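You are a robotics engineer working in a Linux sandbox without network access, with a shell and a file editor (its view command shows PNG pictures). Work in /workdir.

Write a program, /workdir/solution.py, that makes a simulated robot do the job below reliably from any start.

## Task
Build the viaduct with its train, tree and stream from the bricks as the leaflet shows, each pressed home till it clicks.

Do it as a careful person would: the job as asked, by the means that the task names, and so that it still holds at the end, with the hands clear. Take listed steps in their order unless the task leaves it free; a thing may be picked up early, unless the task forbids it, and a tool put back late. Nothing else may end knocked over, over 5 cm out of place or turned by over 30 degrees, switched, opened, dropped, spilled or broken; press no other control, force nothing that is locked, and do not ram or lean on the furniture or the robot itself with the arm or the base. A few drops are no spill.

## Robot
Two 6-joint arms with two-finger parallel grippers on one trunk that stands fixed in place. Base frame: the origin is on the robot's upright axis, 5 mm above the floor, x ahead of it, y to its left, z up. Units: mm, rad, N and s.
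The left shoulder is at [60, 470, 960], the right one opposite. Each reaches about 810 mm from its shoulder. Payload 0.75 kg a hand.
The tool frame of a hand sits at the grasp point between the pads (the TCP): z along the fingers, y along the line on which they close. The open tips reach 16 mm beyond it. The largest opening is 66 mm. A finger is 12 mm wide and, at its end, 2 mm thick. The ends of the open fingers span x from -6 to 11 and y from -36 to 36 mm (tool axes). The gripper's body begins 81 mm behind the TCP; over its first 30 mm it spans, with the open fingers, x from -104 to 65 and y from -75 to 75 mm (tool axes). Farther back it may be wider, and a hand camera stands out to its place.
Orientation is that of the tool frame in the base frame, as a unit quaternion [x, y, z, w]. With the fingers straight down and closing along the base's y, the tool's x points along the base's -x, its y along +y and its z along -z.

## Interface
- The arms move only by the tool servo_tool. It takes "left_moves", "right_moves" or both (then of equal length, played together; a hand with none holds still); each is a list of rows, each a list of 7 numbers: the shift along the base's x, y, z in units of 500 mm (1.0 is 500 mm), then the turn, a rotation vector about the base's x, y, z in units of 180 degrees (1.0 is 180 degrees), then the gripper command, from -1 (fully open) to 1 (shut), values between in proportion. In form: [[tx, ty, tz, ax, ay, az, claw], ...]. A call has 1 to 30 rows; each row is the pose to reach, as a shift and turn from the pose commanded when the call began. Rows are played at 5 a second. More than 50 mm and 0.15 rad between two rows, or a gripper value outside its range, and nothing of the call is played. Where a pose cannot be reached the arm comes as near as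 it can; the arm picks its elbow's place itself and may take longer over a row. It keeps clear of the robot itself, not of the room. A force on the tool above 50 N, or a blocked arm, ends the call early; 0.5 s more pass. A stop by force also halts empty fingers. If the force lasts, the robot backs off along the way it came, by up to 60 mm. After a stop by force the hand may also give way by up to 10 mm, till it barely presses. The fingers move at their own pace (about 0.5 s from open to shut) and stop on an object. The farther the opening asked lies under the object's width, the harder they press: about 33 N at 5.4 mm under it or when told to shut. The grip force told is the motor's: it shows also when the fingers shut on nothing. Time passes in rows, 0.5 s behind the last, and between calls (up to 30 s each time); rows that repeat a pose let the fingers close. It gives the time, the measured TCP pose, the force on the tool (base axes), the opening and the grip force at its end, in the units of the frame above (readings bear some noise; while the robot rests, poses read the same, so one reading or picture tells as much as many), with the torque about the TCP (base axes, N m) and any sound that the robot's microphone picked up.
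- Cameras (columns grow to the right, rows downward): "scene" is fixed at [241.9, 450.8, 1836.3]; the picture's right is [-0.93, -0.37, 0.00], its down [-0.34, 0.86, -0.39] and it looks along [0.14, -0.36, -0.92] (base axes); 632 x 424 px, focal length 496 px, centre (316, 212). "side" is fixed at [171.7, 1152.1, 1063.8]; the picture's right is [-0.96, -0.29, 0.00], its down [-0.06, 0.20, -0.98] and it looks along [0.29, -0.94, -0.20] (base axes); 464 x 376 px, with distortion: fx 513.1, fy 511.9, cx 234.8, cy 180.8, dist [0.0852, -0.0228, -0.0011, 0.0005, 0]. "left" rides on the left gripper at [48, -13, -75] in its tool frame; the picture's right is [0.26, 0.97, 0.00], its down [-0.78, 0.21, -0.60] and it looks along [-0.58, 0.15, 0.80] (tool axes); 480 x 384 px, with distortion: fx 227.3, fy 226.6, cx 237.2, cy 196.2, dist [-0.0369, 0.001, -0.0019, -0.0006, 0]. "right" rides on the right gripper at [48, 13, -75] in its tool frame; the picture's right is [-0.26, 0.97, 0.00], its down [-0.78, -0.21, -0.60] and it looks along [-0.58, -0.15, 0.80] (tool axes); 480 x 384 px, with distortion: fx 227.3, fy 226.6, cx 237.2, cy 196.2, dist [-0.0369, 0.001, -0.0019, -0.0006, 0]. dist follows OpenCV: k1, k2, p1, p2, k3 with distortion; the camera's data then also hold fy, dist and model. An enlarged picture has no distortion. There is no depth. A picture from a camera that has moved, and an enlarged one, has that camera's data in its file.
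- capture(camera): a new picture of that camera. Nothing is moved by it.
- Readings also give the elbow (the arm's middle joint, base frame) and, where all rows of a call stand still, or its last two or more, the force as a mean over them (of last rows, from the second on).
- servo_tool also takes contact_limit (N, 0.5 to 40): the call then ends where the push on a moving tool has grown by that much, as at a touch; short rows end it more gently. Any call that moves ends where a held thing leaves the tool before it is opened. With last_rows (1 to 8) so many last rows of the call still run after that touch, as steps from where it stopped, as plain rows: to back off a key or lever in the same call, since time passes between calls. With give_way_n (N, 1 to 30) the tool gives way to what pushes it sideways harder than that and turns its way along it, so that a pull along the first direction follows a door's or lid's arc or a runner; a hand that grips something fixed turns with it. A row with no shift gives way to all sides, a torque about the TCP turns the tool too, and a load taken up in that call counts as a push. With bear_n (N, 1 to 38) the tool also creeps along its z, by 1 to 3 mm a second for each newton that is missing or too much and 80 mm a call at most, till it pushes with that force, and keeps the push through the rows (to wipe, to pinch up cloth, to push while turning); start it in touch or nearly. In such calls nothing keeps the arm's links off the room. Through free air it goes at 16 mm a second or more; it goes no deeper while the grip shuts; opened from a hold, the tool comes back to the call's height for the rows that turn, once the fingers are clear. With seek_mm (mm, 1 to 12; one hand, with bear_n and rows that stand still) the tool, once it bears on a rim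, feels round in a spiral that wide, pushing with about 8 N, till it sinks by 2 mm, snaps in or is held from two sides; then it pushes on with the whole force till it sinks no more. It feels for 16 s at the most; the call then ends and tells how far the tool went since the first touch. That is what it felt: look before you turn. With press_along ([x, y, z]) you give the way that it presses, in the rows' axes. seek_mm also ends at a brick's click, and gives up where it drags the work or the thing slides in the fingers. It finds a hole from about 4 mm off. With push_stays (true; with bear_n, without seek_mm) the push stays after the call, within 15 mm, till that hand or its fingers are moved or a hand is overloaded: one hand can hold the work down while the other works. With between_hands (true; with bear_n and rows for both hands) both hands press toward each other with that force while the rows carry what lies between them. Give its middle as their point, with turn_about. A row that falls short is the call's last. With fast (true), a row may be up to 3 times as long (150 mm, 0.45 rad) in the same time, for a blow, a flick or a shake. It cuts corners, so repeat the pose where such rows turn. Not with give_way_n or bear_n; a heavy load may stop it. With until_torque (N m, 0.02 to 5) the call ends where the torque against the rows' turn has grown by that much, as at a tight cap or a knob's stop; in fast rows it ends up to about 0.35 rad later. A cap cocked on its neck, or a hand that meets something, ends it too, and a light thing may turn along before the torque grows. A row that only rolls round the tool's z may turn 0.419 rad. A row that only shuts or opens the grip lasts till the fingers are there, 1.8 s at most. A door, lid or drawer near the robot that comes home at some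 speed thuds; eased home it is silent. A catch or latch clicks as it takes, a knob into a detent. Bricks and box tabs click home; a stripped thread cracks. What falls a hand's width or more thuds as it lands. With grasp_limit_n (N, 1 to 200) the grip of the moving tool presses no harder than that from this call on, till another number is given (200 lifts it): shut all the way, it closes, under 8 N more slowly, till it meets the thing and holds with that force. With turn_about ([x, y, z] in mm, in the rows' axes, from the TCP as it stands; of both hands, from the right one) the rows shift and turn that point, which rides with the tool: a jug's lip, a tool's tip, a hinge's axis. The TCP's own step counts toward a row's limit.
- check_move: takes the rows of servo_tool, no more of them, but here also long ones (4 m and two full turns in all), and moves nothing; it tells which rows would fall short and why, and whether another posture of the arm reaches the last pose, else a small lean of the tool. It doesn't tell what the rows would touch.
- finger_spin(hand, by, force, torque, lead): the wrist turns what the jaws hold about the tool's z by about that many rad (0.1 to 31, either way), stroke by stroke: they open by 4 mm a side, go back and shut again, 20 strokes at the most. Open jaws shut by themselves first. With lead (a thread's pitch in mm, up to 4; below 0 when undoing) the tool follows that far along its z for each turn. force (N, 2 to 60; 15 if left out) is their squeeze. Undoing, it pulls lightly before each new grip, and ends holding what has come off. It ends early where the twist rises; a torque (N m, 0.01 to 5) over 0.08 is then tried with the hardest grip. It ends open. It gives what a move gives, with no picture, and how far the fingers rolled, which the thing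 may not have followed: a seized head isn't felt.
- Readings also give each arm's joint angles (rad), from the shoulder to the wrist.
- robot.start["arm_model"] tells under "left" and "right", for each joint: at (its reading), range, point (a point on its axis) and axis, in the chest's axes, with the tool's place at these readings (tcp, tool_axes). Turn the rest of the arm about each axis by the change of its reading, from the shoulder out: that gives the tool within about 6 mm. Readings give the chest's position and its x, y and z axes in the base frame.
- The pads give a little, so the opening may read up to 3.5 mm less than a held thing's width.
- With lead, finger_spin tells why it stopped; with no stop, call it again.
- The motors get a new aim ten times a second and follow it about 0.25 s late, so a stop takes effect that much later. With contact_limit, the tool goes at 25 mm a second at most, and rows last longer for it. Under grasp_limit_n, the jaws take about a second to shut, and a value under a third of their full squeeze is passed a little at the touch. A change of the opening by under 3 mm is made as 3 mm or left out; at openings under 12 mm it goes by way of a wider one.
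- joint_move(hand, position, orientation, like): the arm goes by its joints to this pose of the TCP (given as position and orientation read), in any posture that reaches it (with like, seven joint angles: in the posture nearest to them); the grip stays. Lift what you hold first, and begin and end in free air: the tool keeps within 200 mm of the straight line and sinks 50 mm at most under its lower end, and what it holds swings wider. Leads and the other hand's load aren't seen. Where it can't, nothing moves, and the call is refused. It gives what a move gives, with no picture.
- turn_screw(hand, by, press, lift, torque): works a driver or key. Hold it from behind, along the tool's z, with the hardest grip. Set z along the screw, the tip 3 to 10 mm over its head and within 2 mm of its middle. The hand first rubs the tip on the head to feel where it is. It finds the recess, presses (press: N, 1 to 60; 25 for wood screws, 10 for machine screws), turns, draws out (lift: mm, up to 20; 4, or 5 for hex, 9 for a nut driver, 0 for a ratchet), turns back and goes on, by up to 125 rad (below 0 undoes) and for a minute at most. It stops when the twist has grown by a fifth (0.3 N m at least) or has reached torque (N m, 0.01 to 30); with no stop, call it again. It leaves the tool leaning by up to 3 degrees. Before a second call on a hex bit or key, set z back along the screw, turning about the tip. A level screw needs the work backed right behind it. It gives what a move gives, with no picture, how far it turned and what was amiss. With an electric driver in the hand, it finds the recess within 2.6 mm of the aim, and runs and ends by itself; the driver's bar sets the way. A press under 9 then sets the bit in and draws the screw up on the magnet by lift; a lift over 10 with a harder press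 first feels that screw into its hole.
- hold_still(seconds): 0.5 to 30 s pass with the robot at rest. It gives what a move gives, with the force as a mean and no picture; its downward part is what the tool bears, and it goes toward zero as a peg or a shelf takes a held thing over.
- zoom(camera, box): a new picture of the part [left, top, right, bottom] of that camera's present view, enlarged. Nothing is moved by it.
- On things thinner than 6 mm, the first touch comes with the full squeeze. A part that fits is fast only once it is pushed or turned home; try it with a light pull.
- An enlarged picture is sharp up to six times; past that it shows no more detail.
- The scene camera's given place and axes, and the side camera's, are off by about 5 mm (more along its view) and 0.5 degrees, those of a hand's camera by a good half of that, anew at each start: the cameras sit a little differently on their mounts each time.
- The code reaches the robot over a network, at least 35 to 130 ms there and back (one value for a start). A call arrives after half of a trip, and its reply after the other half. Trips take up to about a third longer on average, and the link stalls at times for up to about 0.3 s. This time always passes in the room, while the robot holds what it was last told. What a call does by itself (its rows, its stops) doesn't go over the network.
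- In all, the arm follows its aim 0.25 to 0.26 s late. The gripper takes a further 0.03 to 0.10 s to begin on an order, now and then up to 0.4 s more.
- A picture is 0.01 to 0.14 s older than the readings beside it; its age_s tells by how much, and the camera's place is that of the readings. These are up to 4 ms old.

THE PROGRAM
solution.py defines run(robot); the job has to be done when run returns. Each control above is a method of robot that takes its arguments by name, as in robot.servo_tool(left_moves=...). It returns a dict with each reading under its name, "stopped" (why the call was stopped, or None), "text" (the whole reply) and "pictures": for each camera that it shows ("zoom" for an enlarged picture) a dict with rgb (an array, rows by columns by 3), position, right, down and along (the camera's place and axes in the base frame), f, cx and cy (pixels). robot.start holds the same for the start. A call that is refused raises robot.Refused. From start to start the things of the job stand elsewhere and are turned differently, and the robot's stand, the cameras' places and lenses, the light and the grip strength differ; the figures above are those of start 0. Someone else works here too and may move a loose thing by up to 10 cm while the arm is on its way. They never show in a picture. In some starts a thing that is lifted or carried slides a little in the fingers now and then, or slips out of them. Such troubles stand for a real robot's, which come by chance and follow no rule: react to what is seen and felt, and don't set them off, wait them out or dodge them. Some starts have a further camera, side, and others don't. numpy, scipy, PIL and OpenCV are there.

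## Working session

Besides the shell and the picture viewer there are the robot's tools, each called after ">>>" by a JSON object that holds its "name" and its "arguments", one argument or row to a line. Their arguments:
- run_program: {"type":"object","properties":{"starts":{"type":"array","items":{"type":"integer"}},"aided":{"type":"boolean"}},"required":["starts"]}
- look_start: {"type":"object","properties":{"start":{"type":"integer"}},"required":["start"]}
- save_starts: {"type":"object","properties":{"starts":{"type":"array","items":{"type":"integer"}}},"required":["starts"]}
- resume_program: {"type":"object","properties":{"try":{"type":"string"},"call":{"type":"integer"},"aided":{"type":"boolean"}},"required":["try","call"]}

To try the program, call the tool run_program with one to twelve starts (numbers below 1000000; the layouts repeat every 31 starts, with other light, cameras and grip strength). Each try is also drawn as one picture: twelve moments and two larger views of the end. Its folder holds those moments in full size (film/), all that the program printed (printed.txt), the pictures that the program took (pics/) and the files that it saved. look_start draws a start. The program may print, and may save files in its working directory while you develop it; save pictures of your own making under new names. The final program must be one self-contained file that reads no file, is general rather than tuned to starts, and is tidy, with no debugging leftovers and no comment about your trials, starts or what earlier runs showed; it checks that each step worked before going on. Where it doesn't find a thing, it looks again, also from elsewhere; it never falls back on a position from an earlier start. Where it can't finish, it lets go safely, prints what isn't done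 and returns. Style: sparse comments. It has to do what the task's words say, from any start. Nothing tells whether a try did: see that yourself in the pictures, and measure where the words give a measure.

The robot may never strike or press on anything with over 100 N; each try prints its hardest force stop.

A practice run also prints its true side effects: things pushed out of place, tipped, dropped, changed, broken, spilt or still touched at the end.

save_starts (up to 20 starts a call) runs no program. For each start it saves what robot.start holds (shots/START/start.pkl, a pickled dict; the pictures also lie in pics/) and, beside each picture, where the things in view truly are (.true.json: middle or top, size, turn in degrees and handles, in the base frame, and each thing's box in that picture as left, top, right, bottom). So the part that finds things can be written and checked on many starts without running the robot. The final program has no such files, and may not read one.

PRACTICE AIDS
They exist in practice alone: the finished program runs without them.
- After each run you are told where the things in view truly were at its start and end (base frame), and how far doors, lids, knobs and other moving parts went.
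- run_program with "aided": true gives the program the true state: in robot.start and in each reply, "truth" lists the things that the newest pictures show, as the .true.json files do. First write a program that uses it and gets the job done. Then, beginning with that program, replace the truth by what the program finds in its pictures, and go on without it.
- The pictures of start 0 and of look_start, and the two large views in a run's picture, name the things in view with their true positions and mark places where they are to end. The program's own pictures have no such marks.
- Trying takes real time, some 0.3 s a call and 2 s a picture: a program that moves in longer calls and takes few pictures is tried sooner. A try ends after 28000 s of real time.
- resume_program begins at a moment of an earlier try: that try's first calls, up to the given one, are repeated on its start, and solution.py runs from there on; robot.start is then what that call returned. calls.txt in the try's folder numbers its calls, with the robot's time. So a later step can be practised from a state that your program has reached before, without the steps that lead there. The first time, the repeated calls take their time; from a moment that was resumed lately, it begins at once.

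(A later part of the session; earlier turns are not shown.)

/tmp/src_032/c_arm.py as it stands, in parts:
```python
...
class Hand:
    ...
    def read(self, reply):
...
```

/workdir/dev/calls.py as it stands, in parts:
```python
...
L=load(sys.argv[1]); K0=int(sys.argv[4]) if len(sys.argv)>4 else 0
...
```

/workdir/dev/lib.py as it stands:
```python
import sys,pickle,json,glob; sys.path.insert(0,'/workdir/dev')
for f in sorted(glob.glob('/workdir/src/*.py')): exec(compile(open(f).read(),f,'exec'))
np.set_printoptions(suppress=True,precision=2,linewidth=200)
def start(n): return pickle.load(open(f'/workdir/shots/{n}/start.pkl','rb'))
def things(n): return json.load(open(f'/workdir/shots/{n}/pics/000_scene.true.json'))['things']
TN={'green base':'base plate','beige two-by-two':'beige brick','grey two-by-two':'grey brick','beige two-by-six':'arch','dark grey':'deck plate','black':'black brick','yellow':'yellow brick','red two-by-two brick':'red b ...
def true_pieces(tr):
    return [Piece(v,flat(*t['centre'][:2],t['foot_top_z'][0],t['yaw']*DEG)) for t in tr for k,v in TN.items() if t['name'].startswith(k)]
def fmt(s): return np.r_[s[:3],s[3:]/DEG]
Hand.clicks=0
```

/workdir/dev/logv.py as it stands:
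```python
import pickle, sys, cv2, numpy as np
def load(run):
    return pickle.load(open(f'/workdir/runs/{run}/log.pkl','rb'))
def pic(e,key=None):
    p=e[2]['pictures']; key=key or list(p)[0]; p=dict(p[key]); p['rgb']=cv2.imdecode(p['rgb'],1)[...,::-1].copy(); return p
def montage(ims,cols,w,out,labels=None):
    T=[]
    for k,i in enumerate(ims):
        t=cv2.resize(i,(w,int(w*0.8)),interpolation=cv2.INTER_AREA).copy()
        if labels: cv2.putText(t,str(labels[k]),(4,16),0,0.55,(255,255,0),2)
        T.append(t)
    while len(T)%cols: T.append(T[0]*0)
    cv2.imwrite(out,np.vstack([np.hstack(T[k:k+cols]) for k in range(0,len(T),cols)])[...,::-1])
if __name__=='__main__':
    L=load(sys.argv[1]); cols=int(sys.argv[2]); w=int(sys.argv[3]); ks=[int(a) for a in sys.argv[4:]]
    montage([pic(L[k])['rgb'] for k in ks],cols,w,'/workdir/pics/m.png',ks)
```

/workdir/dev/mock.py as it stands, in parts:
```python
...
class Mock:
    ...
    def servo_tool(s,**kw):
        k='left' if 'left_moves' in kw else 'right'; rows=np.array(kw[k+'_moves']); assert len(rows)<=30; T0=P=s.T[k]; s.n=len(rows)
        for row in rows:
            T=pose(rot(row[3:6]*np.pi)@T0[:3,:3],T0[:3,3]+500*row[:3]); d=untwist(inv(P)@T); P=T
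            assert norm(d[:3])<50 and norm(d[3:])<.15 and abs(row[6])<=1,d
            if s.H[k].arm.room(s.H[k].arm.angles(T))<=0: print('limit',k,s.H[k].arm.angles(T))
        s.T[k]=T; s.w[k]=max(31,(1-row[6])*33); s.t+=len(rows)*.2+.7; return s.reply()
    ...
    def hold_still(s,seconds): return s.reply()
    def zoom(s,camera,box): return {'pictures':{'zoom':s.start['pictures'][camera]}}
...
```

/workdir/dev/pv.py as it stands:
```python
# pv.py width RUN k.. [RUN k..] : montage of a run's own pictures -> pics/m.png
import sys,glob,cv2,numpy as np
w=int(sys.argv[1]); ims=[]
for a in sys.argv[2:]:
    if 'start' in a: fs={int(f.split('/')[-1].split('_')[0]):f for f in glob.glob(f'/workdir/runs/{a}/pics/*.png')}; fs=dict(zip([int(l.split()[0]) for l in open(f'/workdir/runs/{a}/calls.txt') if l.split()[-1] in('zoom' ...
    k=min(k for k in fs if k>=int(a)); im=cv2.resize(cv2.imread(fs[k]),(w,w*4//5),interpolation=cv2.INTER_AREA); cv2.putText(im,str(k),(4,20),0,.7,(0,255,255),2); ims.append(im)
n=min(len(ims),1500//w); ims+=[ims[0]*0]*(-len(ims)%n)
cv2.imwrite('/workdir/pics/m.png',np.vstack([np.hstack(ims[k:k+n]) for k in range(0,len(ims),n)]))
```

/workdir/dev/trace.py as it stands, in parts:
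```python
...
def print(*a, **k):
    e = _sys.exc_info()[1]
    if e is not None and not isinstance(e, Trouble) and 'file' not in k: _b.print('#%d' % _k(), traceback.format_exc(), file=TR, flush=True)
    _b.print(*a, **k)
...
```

View /workdir/pics/m.png

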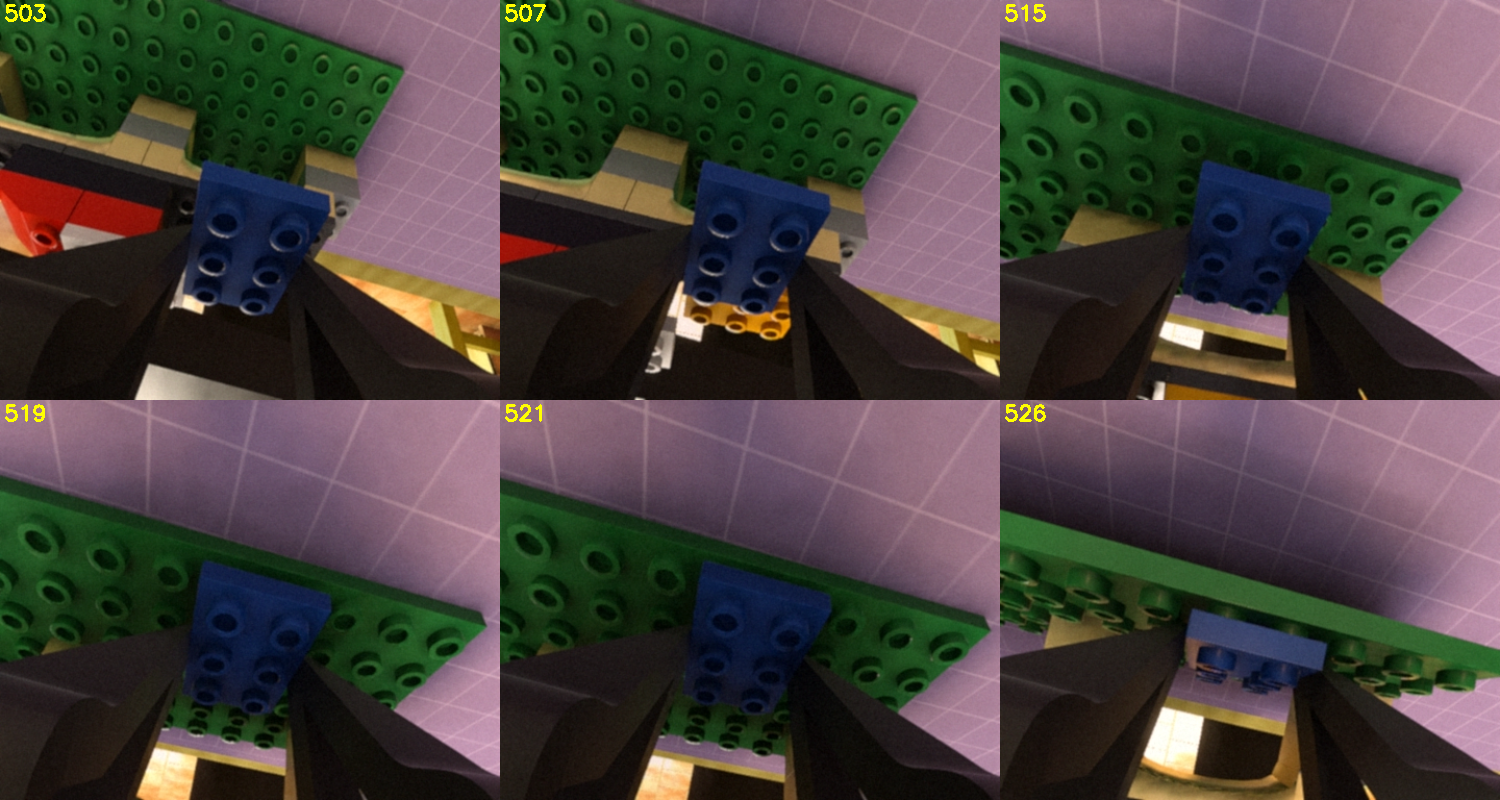

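```bash
cd /workdir && cat dev/calls.py; cat > dev/t_rel.py <<'E'
# readings round the release of the blue plate
exec(open('/workdir/dev/lib.py').read()); from replay import *; import re
for run in sys.argv[1:]:
    run=run.split('/')[-1]; L=load(run); T=open(f'/workdir/runs/{run}/trace.txt').read()
    m=list(re.finditer(r'#(\d+) lift (\w+):place blue.*lean (-?\d+)',T))
    if not m: continue
    k0,side,lean=int(m[-1][1]),m[-1][2],m[-1][3]; ask=lambda e:(1-e[1][side+'_moves'][-1][6])*33
    ks=[k for k in range(k0,len(L)) if L[k][0]=='servo_tool' and side+'_moves' in L[k][1]]
    i=next((i for i,k in enumerate(ks) if 30<ask(L[k])<39),None)
    if i is None: continue
    off=[l for l in T.split('\n') if ' off ' in l and int(l.split()[0][1:])<ks[i]][-1]; v=re.findall(r'-?\d+\.\d*',off)
    R=[L[k][2] for k in ks[i-1:i+4]]; z0=R[1][side+'_position'][2]
    print(run[-3:],'ln%3s h%5s hold%5s ask %.1f'%(lean,v[2],v[8],ask(L[ks[i]])),' '.join('|%5.1f w%.1f f%4.1f'%(r[side+'_position'][2]-z0,r[side+'_gripper_width'],r[side+'_finger_force']) for r in R[:4]))
E
python3 dev/t_rel.py runs/027_* runs/030_* runs/033_*
```

```text
import sys; sys.path.insert(0,'/workdir/dev')
from logv import *
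L=load(sys.argv[1]); K0=int(sys.argv[4]) if len(sys.argv)>4 else 0
for k in range(int(sys.argv[2]),int(sys.argv[3])+1):
    e=L[k-K0]; r=e[2]
    if e[0]=='servo_tool':
        s='left' if 'left_moves' in e[1] else 'right'
        print(k,s,len(e[1][s+'_moves']),r[s+'_position'],'F',r[s+'_contact_force'],'w',r[s+'_gripper_width'],r[s+'_finger_force'],r.get('heard') or '',(r['stopped'] or '')[:60],'%.1fs'%e[3])
100 ln 20 h 3.33 hold   3. ask 34.0 | -0.2 w30.8 f33.3 |  0.0 w33.6 f 0.1 |  8.7 w33.6 f 0.0 |  9.2 w39.8 f 0.1
101 ln 20 h  3.6 hold  2.2 ask 33.9 |  1.3 w30.7 f33.0 |  0.0 w33.6 f 0.1 |  7.8 w33.8 f 0.1 |  7.7 w39.7 f 0.0
102 ln 20 h 3.69 hold  2.4 ask 34.0 |  1.4 w30.8 f25.0 |  0.0 w33.8 f 0.4 |  8.0 w33.8 f 0.0 |  8.1 w39.9 f 0.1
103 ln 20 h 3.84 hold  2.1 ask 33.9 |  1.6 w30.7 f33.0 |  0.0 w33.6 f 0.0 |  8.2 w33.6 f 0.1 |  9.3 w39.7 f 0.1
104 ln 28 h 3.29 hold  2.7 ask 33.8 | -0.2 w30.6 f32.8 |  0.0 w33.8 f 0.2 |  9.9 w33.8 f 0.0 |  9.6 w39.6 f 0.0
105 ln 20 h 3.34 hold  3.5 ask 34.2 |  0.9 w31.0 f24.5 |  0.0 w33.8 f 0.7 | 12.2 w33.8 f 0.1 | 12.6 w40.0 f 0.0
106 ln 20 h 3.57 hold  1.7 ask 34.1 | -0.7 w30.9 f22.6 |  0.0 w33.9 f 0.1 |  8.3 w33.9 f 0.1 |  8.4 w39.9 f 0.0
107 ln 28 h 3.26 hold  2.5 ask 33.8 | -0.3 w30.6 f33.7 |  0.0 w33.6 f 0.1 |  9.1 w33.6 f 0.1 |  9.0 w39.6 f 0.1
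t96 ln 20 h 3.74 hold  1.9 ask 33.9 |  0.2 w30.7 f32.8 |  0.0 w33.7 f 0.0 |  8.9 w33.7 f 0.0 |  9.4 w39.8 f 0.1
t97 ln 35 h 3.27 hold  3.2 ask 34.0 | -0.2 w30.8 f23.6 |  0.0 w33.8 f 0.0 | 11.5 w33.8 f 0.0 | 11.7 w39.7 f 0.1
t98 ln 20 h 3.57 hold  2.2 ask 34.1 |  1.8 w30.9 f24.1 |  0.0 w34.0 f 0.0 | 12.4 w34.0 f 0.1 | 12.4 w39.8 f 0.0
118 ln 20 h 3.87 hold  2.4 ask 34.0 |  0.2 w30.8 f24.5 |  0.0 w34.0 f 0.6 |  8.0 w33.8 f 0.1 |  8.3 w39.8 f 0.0
119 ln 20 h 3.22 hold  2.6 ask 33.9 | -0.2 w30.7 f33.1 |  0.0 w33.6 f 0.0 | 11.4 w33.6 f 0.0 | 12.9 w39.7 f 0.1
120 ln 20 h 3.64 hold  2.4 ask 34.0 |  1.1 w30.8 f33.1 |  0.0 w33.8 f 0.1 | 10.8 w33.8 f 0.0 | 12.3 w39.8 f 0.1
121 ln 20 h 3.49 hold  6.6 ask 33.6 | -0.8 w30.4 f29.2 |  0.0 w33.5 f 0.1 |  9.7 w33.5 f 0.0 |  9.6 w39.4 f 0.0
122 ln 20 h 3.47 hold  2.2 ask 34.0 |  0.9 w30.8 f32.9 |  0.0 w33.8 f 0.0 | 10.0 w33.8 f 0.1 | 10.2 w39.7 f 0.1
123 ln 20 h 3.64 hold  1.7 ask 34.0 |  0.7 w30.8 f32.1 |  0.0 w33.8 f 0.0 |  7.4 w33.8 f 0.2 |  7.8 w39.8 f 0.2
124 ln 35 h 3.37 hold  3.4 ask 34.0 |  1.6 w30.8 f32.5 |  0.0 w33.7 f 0.2 | 12.4 w33.7 f 0.1 | 12.5 w39.6 f 0.1
125 ln 28 h 3.52 hold  2.8 ask 33.8 | -0.1 w30.6 f33.0 |  0.0 w33.8 f 0.3 | 10.5 w33.8 f 0.0 | 10.6 w39.6 f 0.1
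126 ln 20 h 3.56 hold  2.9 ask 34.0 |  1.0 w30.8 f32.7 |  0.0 w33.8 f 0.2 |  9.5 w33.8 f 0.0 | 11.3 w39.8 f 0.0
127 ln 20 h 3.32 hold   2. ask 33.9 |  1.2 w30.7 f32.7 |  0.0 w33.6 f 0.0 |  7.1 w33.7 f 0.1 |  9.9 w39.7 f 0.2
128 ln 20 h 3.41 hold  3.4 ask 33.9 |  0.0 w30.7 f32.7 |  0.0 w33.8 f 0.0 | 10.1 w33.8 f 0.1 | 10.8 w39.7 f 0.2
129 ln 20 h 3.14 hold  2.6 ask 33.8 |  1.8 w30.6 f32.7 |  0.0 w33.6 f 0.0 | 11.4 w33.6 f 0.0 | 13.0 w39.6 f 0.0
135 ln 28 h 3.35 hold  3.6 ask 33.9 |  0.0 w30.7 f25.8 |  0.0 w33.9 f 0.1 | 10.7 w33.9 f 0.2 | 11.2 w39.7 f 0.1
136 ln 20 h 3.84 hold  1.8 ask 34.3 |  1.4 w31.1 f20.5 |  0.0 w33.9 f 0.1 | 11.4 w33.9 f 0.0 | 12.2 w40.0 f 0.0
137 ln 20 h 3.56 hold  2.4 ask 33.9 |  0.0 w30.7 f33.6 |  0.0 w33.6 f 0.1 |  8.0 w33.6 f 0.1 |  8.2 w39.7 f 0.0
138 ln 28 h 3.21 hold  3.5 ask 33.9 | -0.3 w30.7 f33.3 |  0.0 w33.6 f 0.1 |  9.6 w33.6 f 0.0 |  9.5 w39.7 f 0.1
139 ln 28 h 3.73 hold  2.6 ask 34.0 |  1.7 w30.8 f32.9 |  0.0 w33.6 f 0.0 | 11.3 w33.6 f 0.0 | 11.6 w39.7 f 0.0
140 ln 35 h 3.34 hold  3.1 ask 34.0 |  0.3 w30.8 f33.6 |  0.0 w33.8 f 0.1 | 11.7 w33.8 f 0.0 | 12.1 w39.5 f 0.2
141 ln 20 h 3.34 hold   2. ask 34.1 | -0.3 w30.9 f23.5 |  0.0 w33.8 f 0.0 | 10.1 w33.8 f 0.1 | 10.3 w39.8 f 0.1
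142 ln 20 h 3.35 hold  3.3 ask 33.9 |  1.7 w30.7 f33.1 |  0.0 w33.7 f 0.1 |  9.2 w33.7 f 0.1 |  9.5 w39.6 f 0.1
143 ln 20 h 3.39 hold  2.2 ask 34.0 |  0.7 w30.8 f33.3 |  0.0 w33.8 f 0.0 | 10.4 w33.6 f 0.1 | 10.4 w39.7 f 0.0
144 ln 20 h 3.64 hold  2.9 ask 33.9 | -0.1 w30.7 f32.6 |  0.0 w33.7 f 0.1 |  9.5 w33.7 f 0.0 |  9.1 w39.7 f 0.2
145 ln 20 h 3.57 hold  1.9 ask 34.0 |  0.5 w30.8 f31.0 |  0.0 w33.8 f 0.5 | 11.2 w33.8 f 0.1 | 11.0 w39.8 f 0.1
146 ln 20 h 3.82 hold  1.8 ask 34.0 |  0.8 w30.8 f28.0 |  0.0 w33.7 f 0.2 |  6.1 w33.8 f 0.1 |  7.6 w39.8 f 0.1
```

```bash
cd /workdir && cat > solution.py <<'E'
def run(robot):
    def say(t,r): print(t,r['left_position'],r['left_contact_force'],'w',r['left_gripper_width'],'f',r['left_finger_force'],r.get('heard'),r['stopped']); robot.zoom(camera='left',box=[140,90,340,250]); return r
    def go(zs,w): return robot.servo_tool(left_moves=[[0,0,z/500,0,0,0,1-w/33] for z in zs])
    r=say('start',robot.hold_still(seconds=.5)); w=r['left_gripper_width']+3.2
    say('open',go([0],w)); say('up',go([14,17,18],w)); say('wide',go([0],40)); say('narrow',go([0],32)); say('up',go([10,20],32))
E
```

```text
(no output)
```

>>> {"name": "resume_program", "arguments": {
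  "try": "034_start149",
  "call": 521
}}

```text
start 149: the program ran to its end; ended at 691 s after 12 calls; force stops 0; side effects: viaduct is still touched; picture: runs/035_start149/film.png
truly, at the start (base frame, mm): green base plate middle [346.0, 220.0, 752.0], turned 102.0 degrees; beige two-by-two brick middle [287.0, 537.0, 758.0], turned 158.0 degrees; beige two-by-two brick middle [512.0, -38.0, 758.0], turned 166.0 degrees; beige two-by-two brick middle [523.0, 103.0, 758.0], turned -180.0 degrees; grey two-by-two brick middle [526.0, 185.0, 758.0], turned -87.0 degrees; grey two-by-two brick middle [583.0, 134.0, 758.0], turned 75.0 degrees; grey two-by-two brick middle [435.0, 231.0, 758.0], turned -142.0 degrees; beige two-by-six arch brick middle [407.0, -29.0, 758.0], turned -78.0 degrees; beige two-by-six arch brick middle [328.0, -87.0, 758.0], turned -77.0 degrees; dark grey two-by-four building plate middle [371.0, 485.0, 752.0], turned -38.0 degrees; dark grey two-by-four building plate middle [519.0, 491.0, 752.0], turned -7.0 degrees; dark grey two-by-four building plate middle [485.0, 419.0, 752.0], turned 28.0 degrees; black two-by-four brick middle [584.0, -19.0, 758.0], turned -62.0 degrees; yellow two-by-three brick middle [501.0, 563.0, 758.0], turned 22.0 degrees; red two-by-two brick middle [349.0, 59.0, 758.0], turned -134.0 degrees; red two-by-two sloped brick middle [442.0, 485.0, 758.0], turned 124.0 degrees
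truly, at the end (base frame, mm): green base plate middle [337.0, 220.0, 752.0], turned 102.0 degrees; beige two-by-two brick middle [341.0, 122.0, 765.0], turned -78.0 degrees; beige two-by-two brick middle [302.0, 310.0, 765.0], turned -168.0 degrees; beige two-by-two brick middle [321.0, 216.0, 765.0], turned 102.0 degrees; grey two-by-two brick middle [321.0, 216.0, 784.0], turned -78.0 degrees; grey two-by-two brick middle [302.0, 310.0, 784.0], turned -78.0 degrees; grey two-by-two brick middle [341.0, 122.0, 784.0], turned -78.0 degrees; beige two-by-six arch brick middle [331.0, 170.0, 803.0], turned 102.0 degrees; beige two-by-six arch brick middle [311.0, 263.0, 803.0], turned 102.0 degrees; dark grey two-by-four building plate middle [321.0, 217.0, 816.0], turned 102.0 degrees; dark grey two-by-four building plate middle [308.0, 279.0, 816.0], turned -78.0 degrees; dark grey two-by-four building plate middle [334.0, 154.0, 816.0], turned -78.0 degrees; black two-by-four brick middle [318.0, 232.0, 829.0], turned -78.0 degrees; yellow two-by-three brick middle [333.0, 162.0, 829.0], turned -78.0 degrees; red two-by-two brick middle [321.0, 217.0, 848.0], turned 102.0 degrees; red two-by-two sloped brick middle [315.0, 248.0, 848.0], turned 102.0 degrees
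start [374.8, 168.2, 773.4] [2.3, -0.7, 6.7] w 30.8 f 33.6 None None
open [374.2, 168.4, 771.3] [2.3, -1.6, 2.9] w 33.9 f 0.0 None None
up [369.7, 170.8, 776.0] [2.7, -2.5, -4.5] w 33.9 f 0.0 None None
wide [369.0, 172.1, 776.2] [1.9, -1.1, -4.7] w 34.3 f 0.0 None None
narrow [368.8, 171.9, 776.9] [2.8, -0.7, -3.9] w 31.5 f 6.4 None None
up [367.5, 172.4, 796.2] [0.7, -0.8, -3.4] w 31.5 f 6.6 None None
```

```bash
cd /workdir && cp /tmp/final_034.py solution.py; python3 - <<'E'
import glob,cv2,numpy as np
fs=[f for f in sorted(glob.glob('/workdir/runs/035_start149/pics/*zoom*.png'))][-6:]; print(fs[0])
ims=[cv2.resize(cv2.imread(f),(500,400)) for f in fs]
ims=[np.uint8(255*(im/255)**.7) for im in ims]
cv2.imwrite('/workdir/pics/m.png',np.vstack([np.hstack(ims[:3]),np.hstack(ims[3:])]))
E
```

```text
/workdir/runs/035_start149/pics/571_zoom.png
```

View /workdir/pics/m.png

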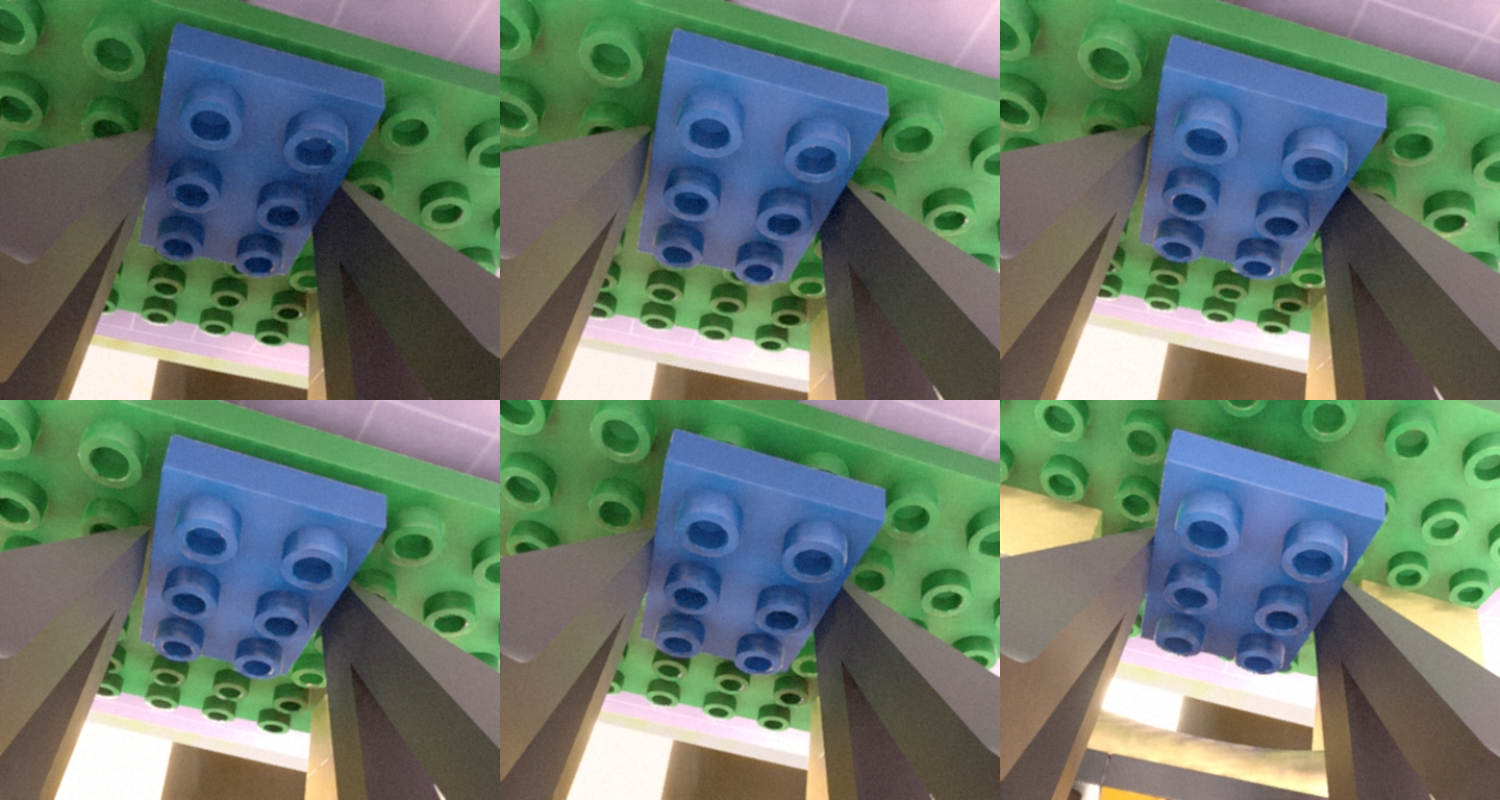

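```bash
cd /workdir; cat > dev/pat.py <<'E'
# pattern of servo counts between pictures
import sys
for run in sys.argv[1:]:
    out=[];n=0;ones=0
    for l in open(f'/workdir/runs/{run}/calls.txt'):
        w=l.split()
        if w[-1] in('zoom','capture'):
            if n>2: out.append(('.'*ones)+' %d@%s'%(n,w[0])); ones=0
            elif n: ones+=1
            n=0
        else: n+=1
    print(run,''.join(out))
E
python3 dev/pat.py 034_start152 034_start154
```

```text
034_start152  4@5... 8@38 5@44.... 5@58. 4@66.............. 6@102. 4@109......... 5@134. 5@143......... 3@165. 5@174... 3@184. 4@192......... 5@217. 10@230 4@235... 3@245. 6@255 5@261..... 3@275 3@279 5@285.... 3@297. 5@305....... 5@326 5@332 5@338 5@344 5@350. 6@359 6@366 6@373 4@378..... 3@392. 5@400....... 5@421. 4@429.... 3@441. 5@449...... 5@468. 4@476............ 5@507. 4@515... 3@525. 9@538 4@543......... 4@566 5@572. 5@580..... 4@595 5@601. 5@610..... 5@627. 6@636 6@643 6@650 6@657 7@665
034_start154  4@5... 8@38 4@43........ 4@64 5@70. 5@78............ 3@106. 5@115....... 5@136. 4@143.... 3@155. 4@162... 3@172. 4@180...... 5@199. 5@207..... 5@224 5@230 5@236 5@242 5@248. 6@257 6@264 6@271 5@277.... 3@289. 4@296......... 5@321. 4@328..... 5@345. 4@352..... 5@369. 4@376.... 3@388. 6@397....... 5@418. 4@425........................ 3@477.. 4@486...... 5@505. 6@515..... 5@532. 5@540............ 4@569 5@575. 4@582...... 3@598. 4@605..... 5@622. 7@632 7@640 6@647 6@654 6@661
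```

```bash
cd /workdir && python3 dev/pv.py 375 034_start152 313 315 317 319 326 332 338 350 034_start154 211 213 215 217 224 230 236 248; sed -n '315,327p' runs/034_start152/calls.txt | awk '{printf "%s:%s:%s ", $1,$2,substr($4,1,1)}'; echo; sed -n '213,225p' runs/034_start154/calls.txt | awk '{printf "%s:%s:%s ", $1,$2,substr($4,1,1)}'
```

```text
315:415.2:z 316:417.1:s 317:417.1:z 318:418.5:s 319:419.7:s 320:419.8:z 321:421.1:s 322:422.2:s 323:424.0:s 324:425.2:s 325:426.2:s 326:426.2:z 327:427.5:s 
213:259.9:z 214:261.7:s 215:261.7:z 216:262.8:s 217:263.9:s 218:264.0:z 219:265.2:s 220:266.4:s 221:268.2:s 222:269.3:s 223:270.3:s 224:270.3:z 225:271.6:s 
```

View /workdir/pics/m.png

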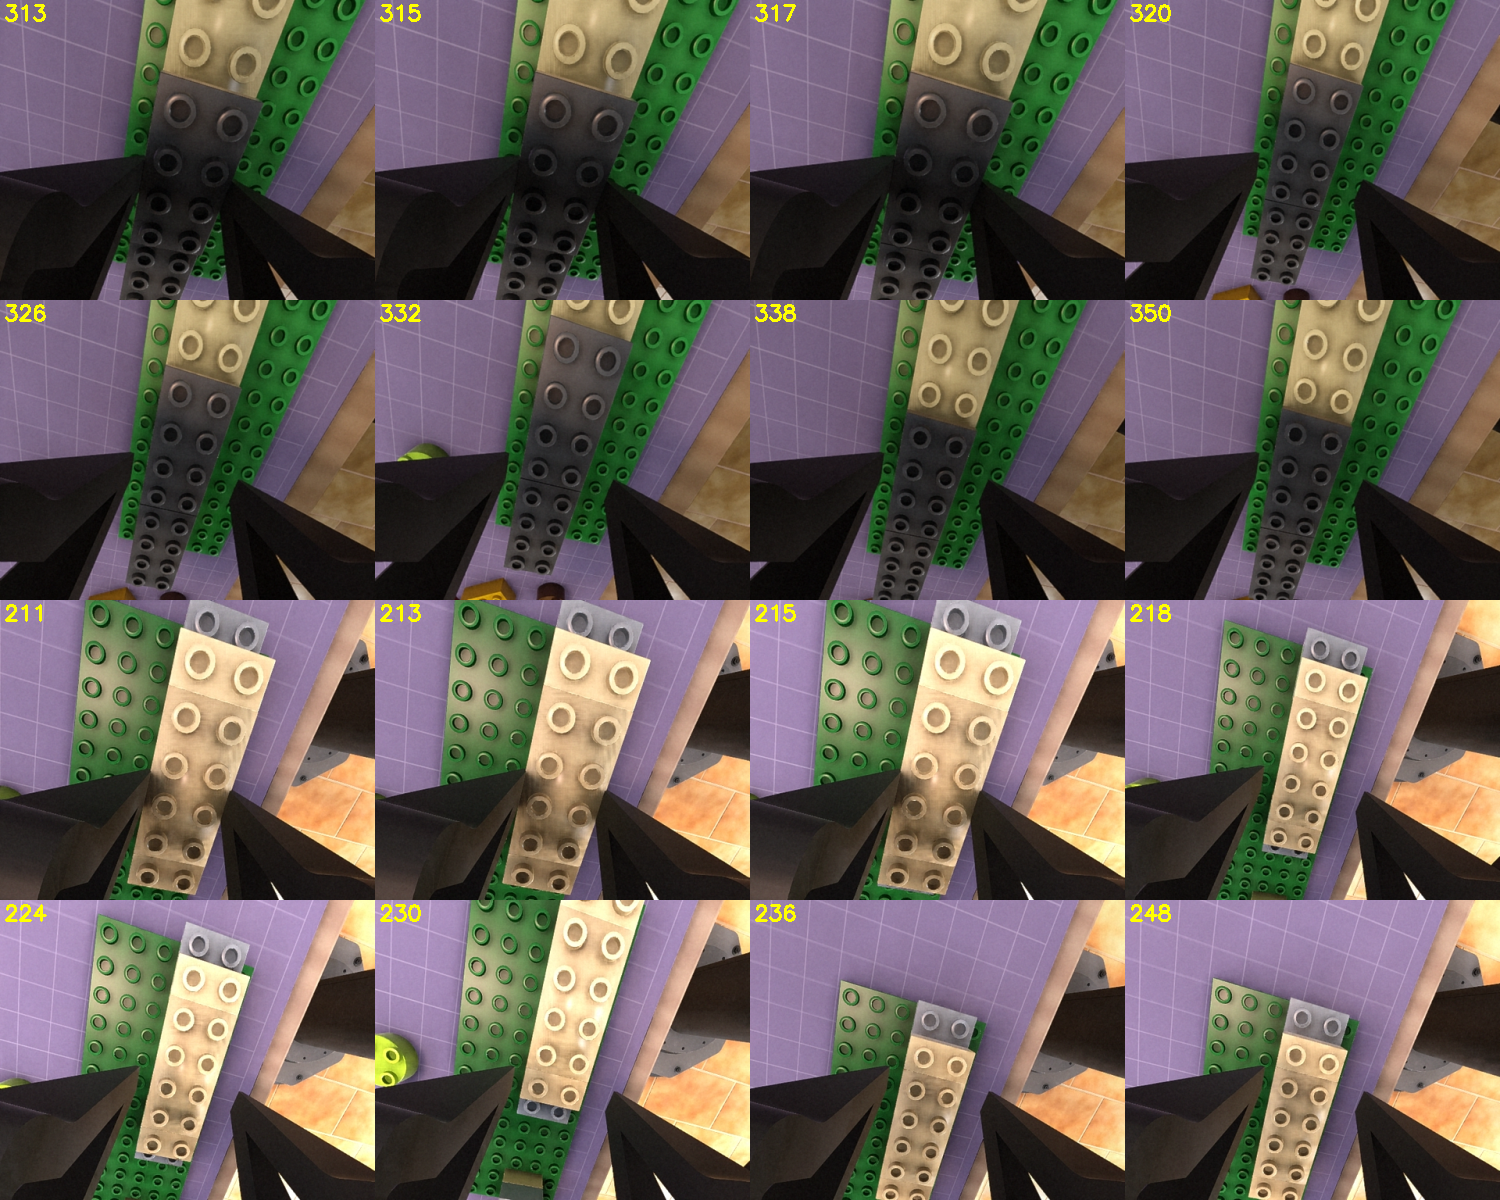

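```bash
cd /workdir && cat > solution.py <<'E'
def run(robot):
    def say(t,r): print(t,r['left_position'][2],r['left_contact_force'][2],r.get('heard'),end=' | '); return r
    def go(zs,w): return robot.servo_tool(left_moves=[[0,0,z/500,0,0,0,1-w/33] for z in zs])
    say('start',robot.start); print([l for l in robot.start['text'].split('\n') if not l.startswith(('left','right','chest'))])
    say('still',robot.hold_still(seconds=.5)); say('open',go([0],40)); say('up',go([20,40],40))
E
python3 - <<'E'
import sys,glob,collections; sys.path.insert(0,'/workdir/dev')
from logv import *
C=collections.Counter()
for d in sorted(glob.glob('/workdir/runs/033*')):
    for e in load(d.split('/')[-1]):
        if isinstance(e[2],dict) and ('heard' in e[2] or 'heard' in e[2].get('text','')): C[e[0],str(e[2].get('heard'))]+=1
print(C)
E
```

```text
Counter({('servo_tool', 'click'): 232, ('servo_tool', 'pop'): 4, ('servo_tool', 'pop, click'): 1, ('servo_tool', 'thud'): 1, ('servo_tool', 'click, pop'): 1})
```

>>> {"name": "resume_program", "arguments": {
  "try": "034_start154",
  "call": 214
}}

```text
start 154: the program ran to its end; ended at 265 s after 3 calls; force stops 0; side effects: none; picture: runs/036_start154/film.png
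truly, at the start (base frame, mm): green base plate middle [365.0, 285.0, 745.0], turned 106.0 degrees; beige two-by-two brick middle [388.0, 502.0, 752.0], turned 107.0 degrees; beige two-by-two brick middle [603.0, 212.0, 752.0], turned 114.0 degrees; beige two-by-two brick middle [471.0, 36.0, 752.0], turned -101.0 degrees; grey two-by-two brick middle [518.0, 315.0, 752.0], turned -93.0 degrees; grey two-by-two brick middle [292.0, 231.0, 752.0], turned -164.0 degrees; grey two-by-two brick middle [587.0, 328.0, 752.0], turned 159.0 degrees; beige two-by-six arch brick middle [622.0, 105.0, 752.0], turned 94.0 degrees; beige two-by-six arch brick middle [391.0, -22.0, 752.0], turned 24.0 degrees; dark grey two-by-four building plate middle [308.0, 552.0, 745.0], turned 129.0 degrees; dark grey two-by-four building plate middle [272.0, 453.0, 745.0], turned -58.0 degrees; dark grey two-by-four building plate middle [478.0, 534.0, 745.0], turned -48.0 degrees; black two-by-four brick middle [532.0, 78.0, 752.0], turned -83.0 degrees; yellow two-by-three brick middle [249.0, 553.0, 752.0], turned -72.0 degrees; red two-by-two brick middle [538.0, -4.0, 752.0], turned -109.0 degrees; red two-by-two sloped brick middle [391.0, 616.0, 752.0], turned -25.0 degrees
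truly, at the end (base frame, mm): green base plate middle [357.0, 291.0, 745.0], turned 106.0 degrees; beige two-by-two brick middle [368.0, 194.0, 758.0], turned 106.0 degrees; beige two-by-two brick middle [315.0, 379.0, 758.0], turned -74.0 degrees; beige two-by-two brick middle [341.0, 286.0, 758.0], turned 16.0 degrees; grey two-by-two brick middle [341.0, 286.0, 777.0], turned 106.0 degrees; grey two-by-two brick middle [368.0, 194.0, 777.0], turned 106.0 degrees; grey two-by-two brick middle [315.0, 379.0, 777.0], turned 16.0 degrees; beige two-by-six arch brick middle [622.0, 105.0, 752.0], turned 94.0 degrees; beige two-by-six arch brick middle [355.0, 240.0, 797.0], turned -74.0 degrees; dark grey two-by-four building plate middle [308.0, 552.0, 745.0], turned 129.0 degrees; dark grey two-by-four building plate middle [272.0, 453.0, 745.0], turned -58.0 degrees; dark grey two-by-four building plate middle [478.0, 534.0, 745.0], turned -48.0 degrees; black two-by-four brick middle [532.0, 78.0, 752.0], turned -83.0 degrees; yellow two-by-three brick middle [249.0, 553.0, 752.0], turned -72.0 degrees; red two-by-two brick middle [539.0, -4.0, 752.0], turned -109.0 degrees; red two-by-two sloped brick middle [391.0, 616.0, 752.0], turned -25.0 degrees
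start 815.2 -5.2 pop | ['time_s: 261.7', 'heard: pop']
still 815.3 -4.3 None | open 815.1 -2.3 None | up 853.1 -3.3 None |
```

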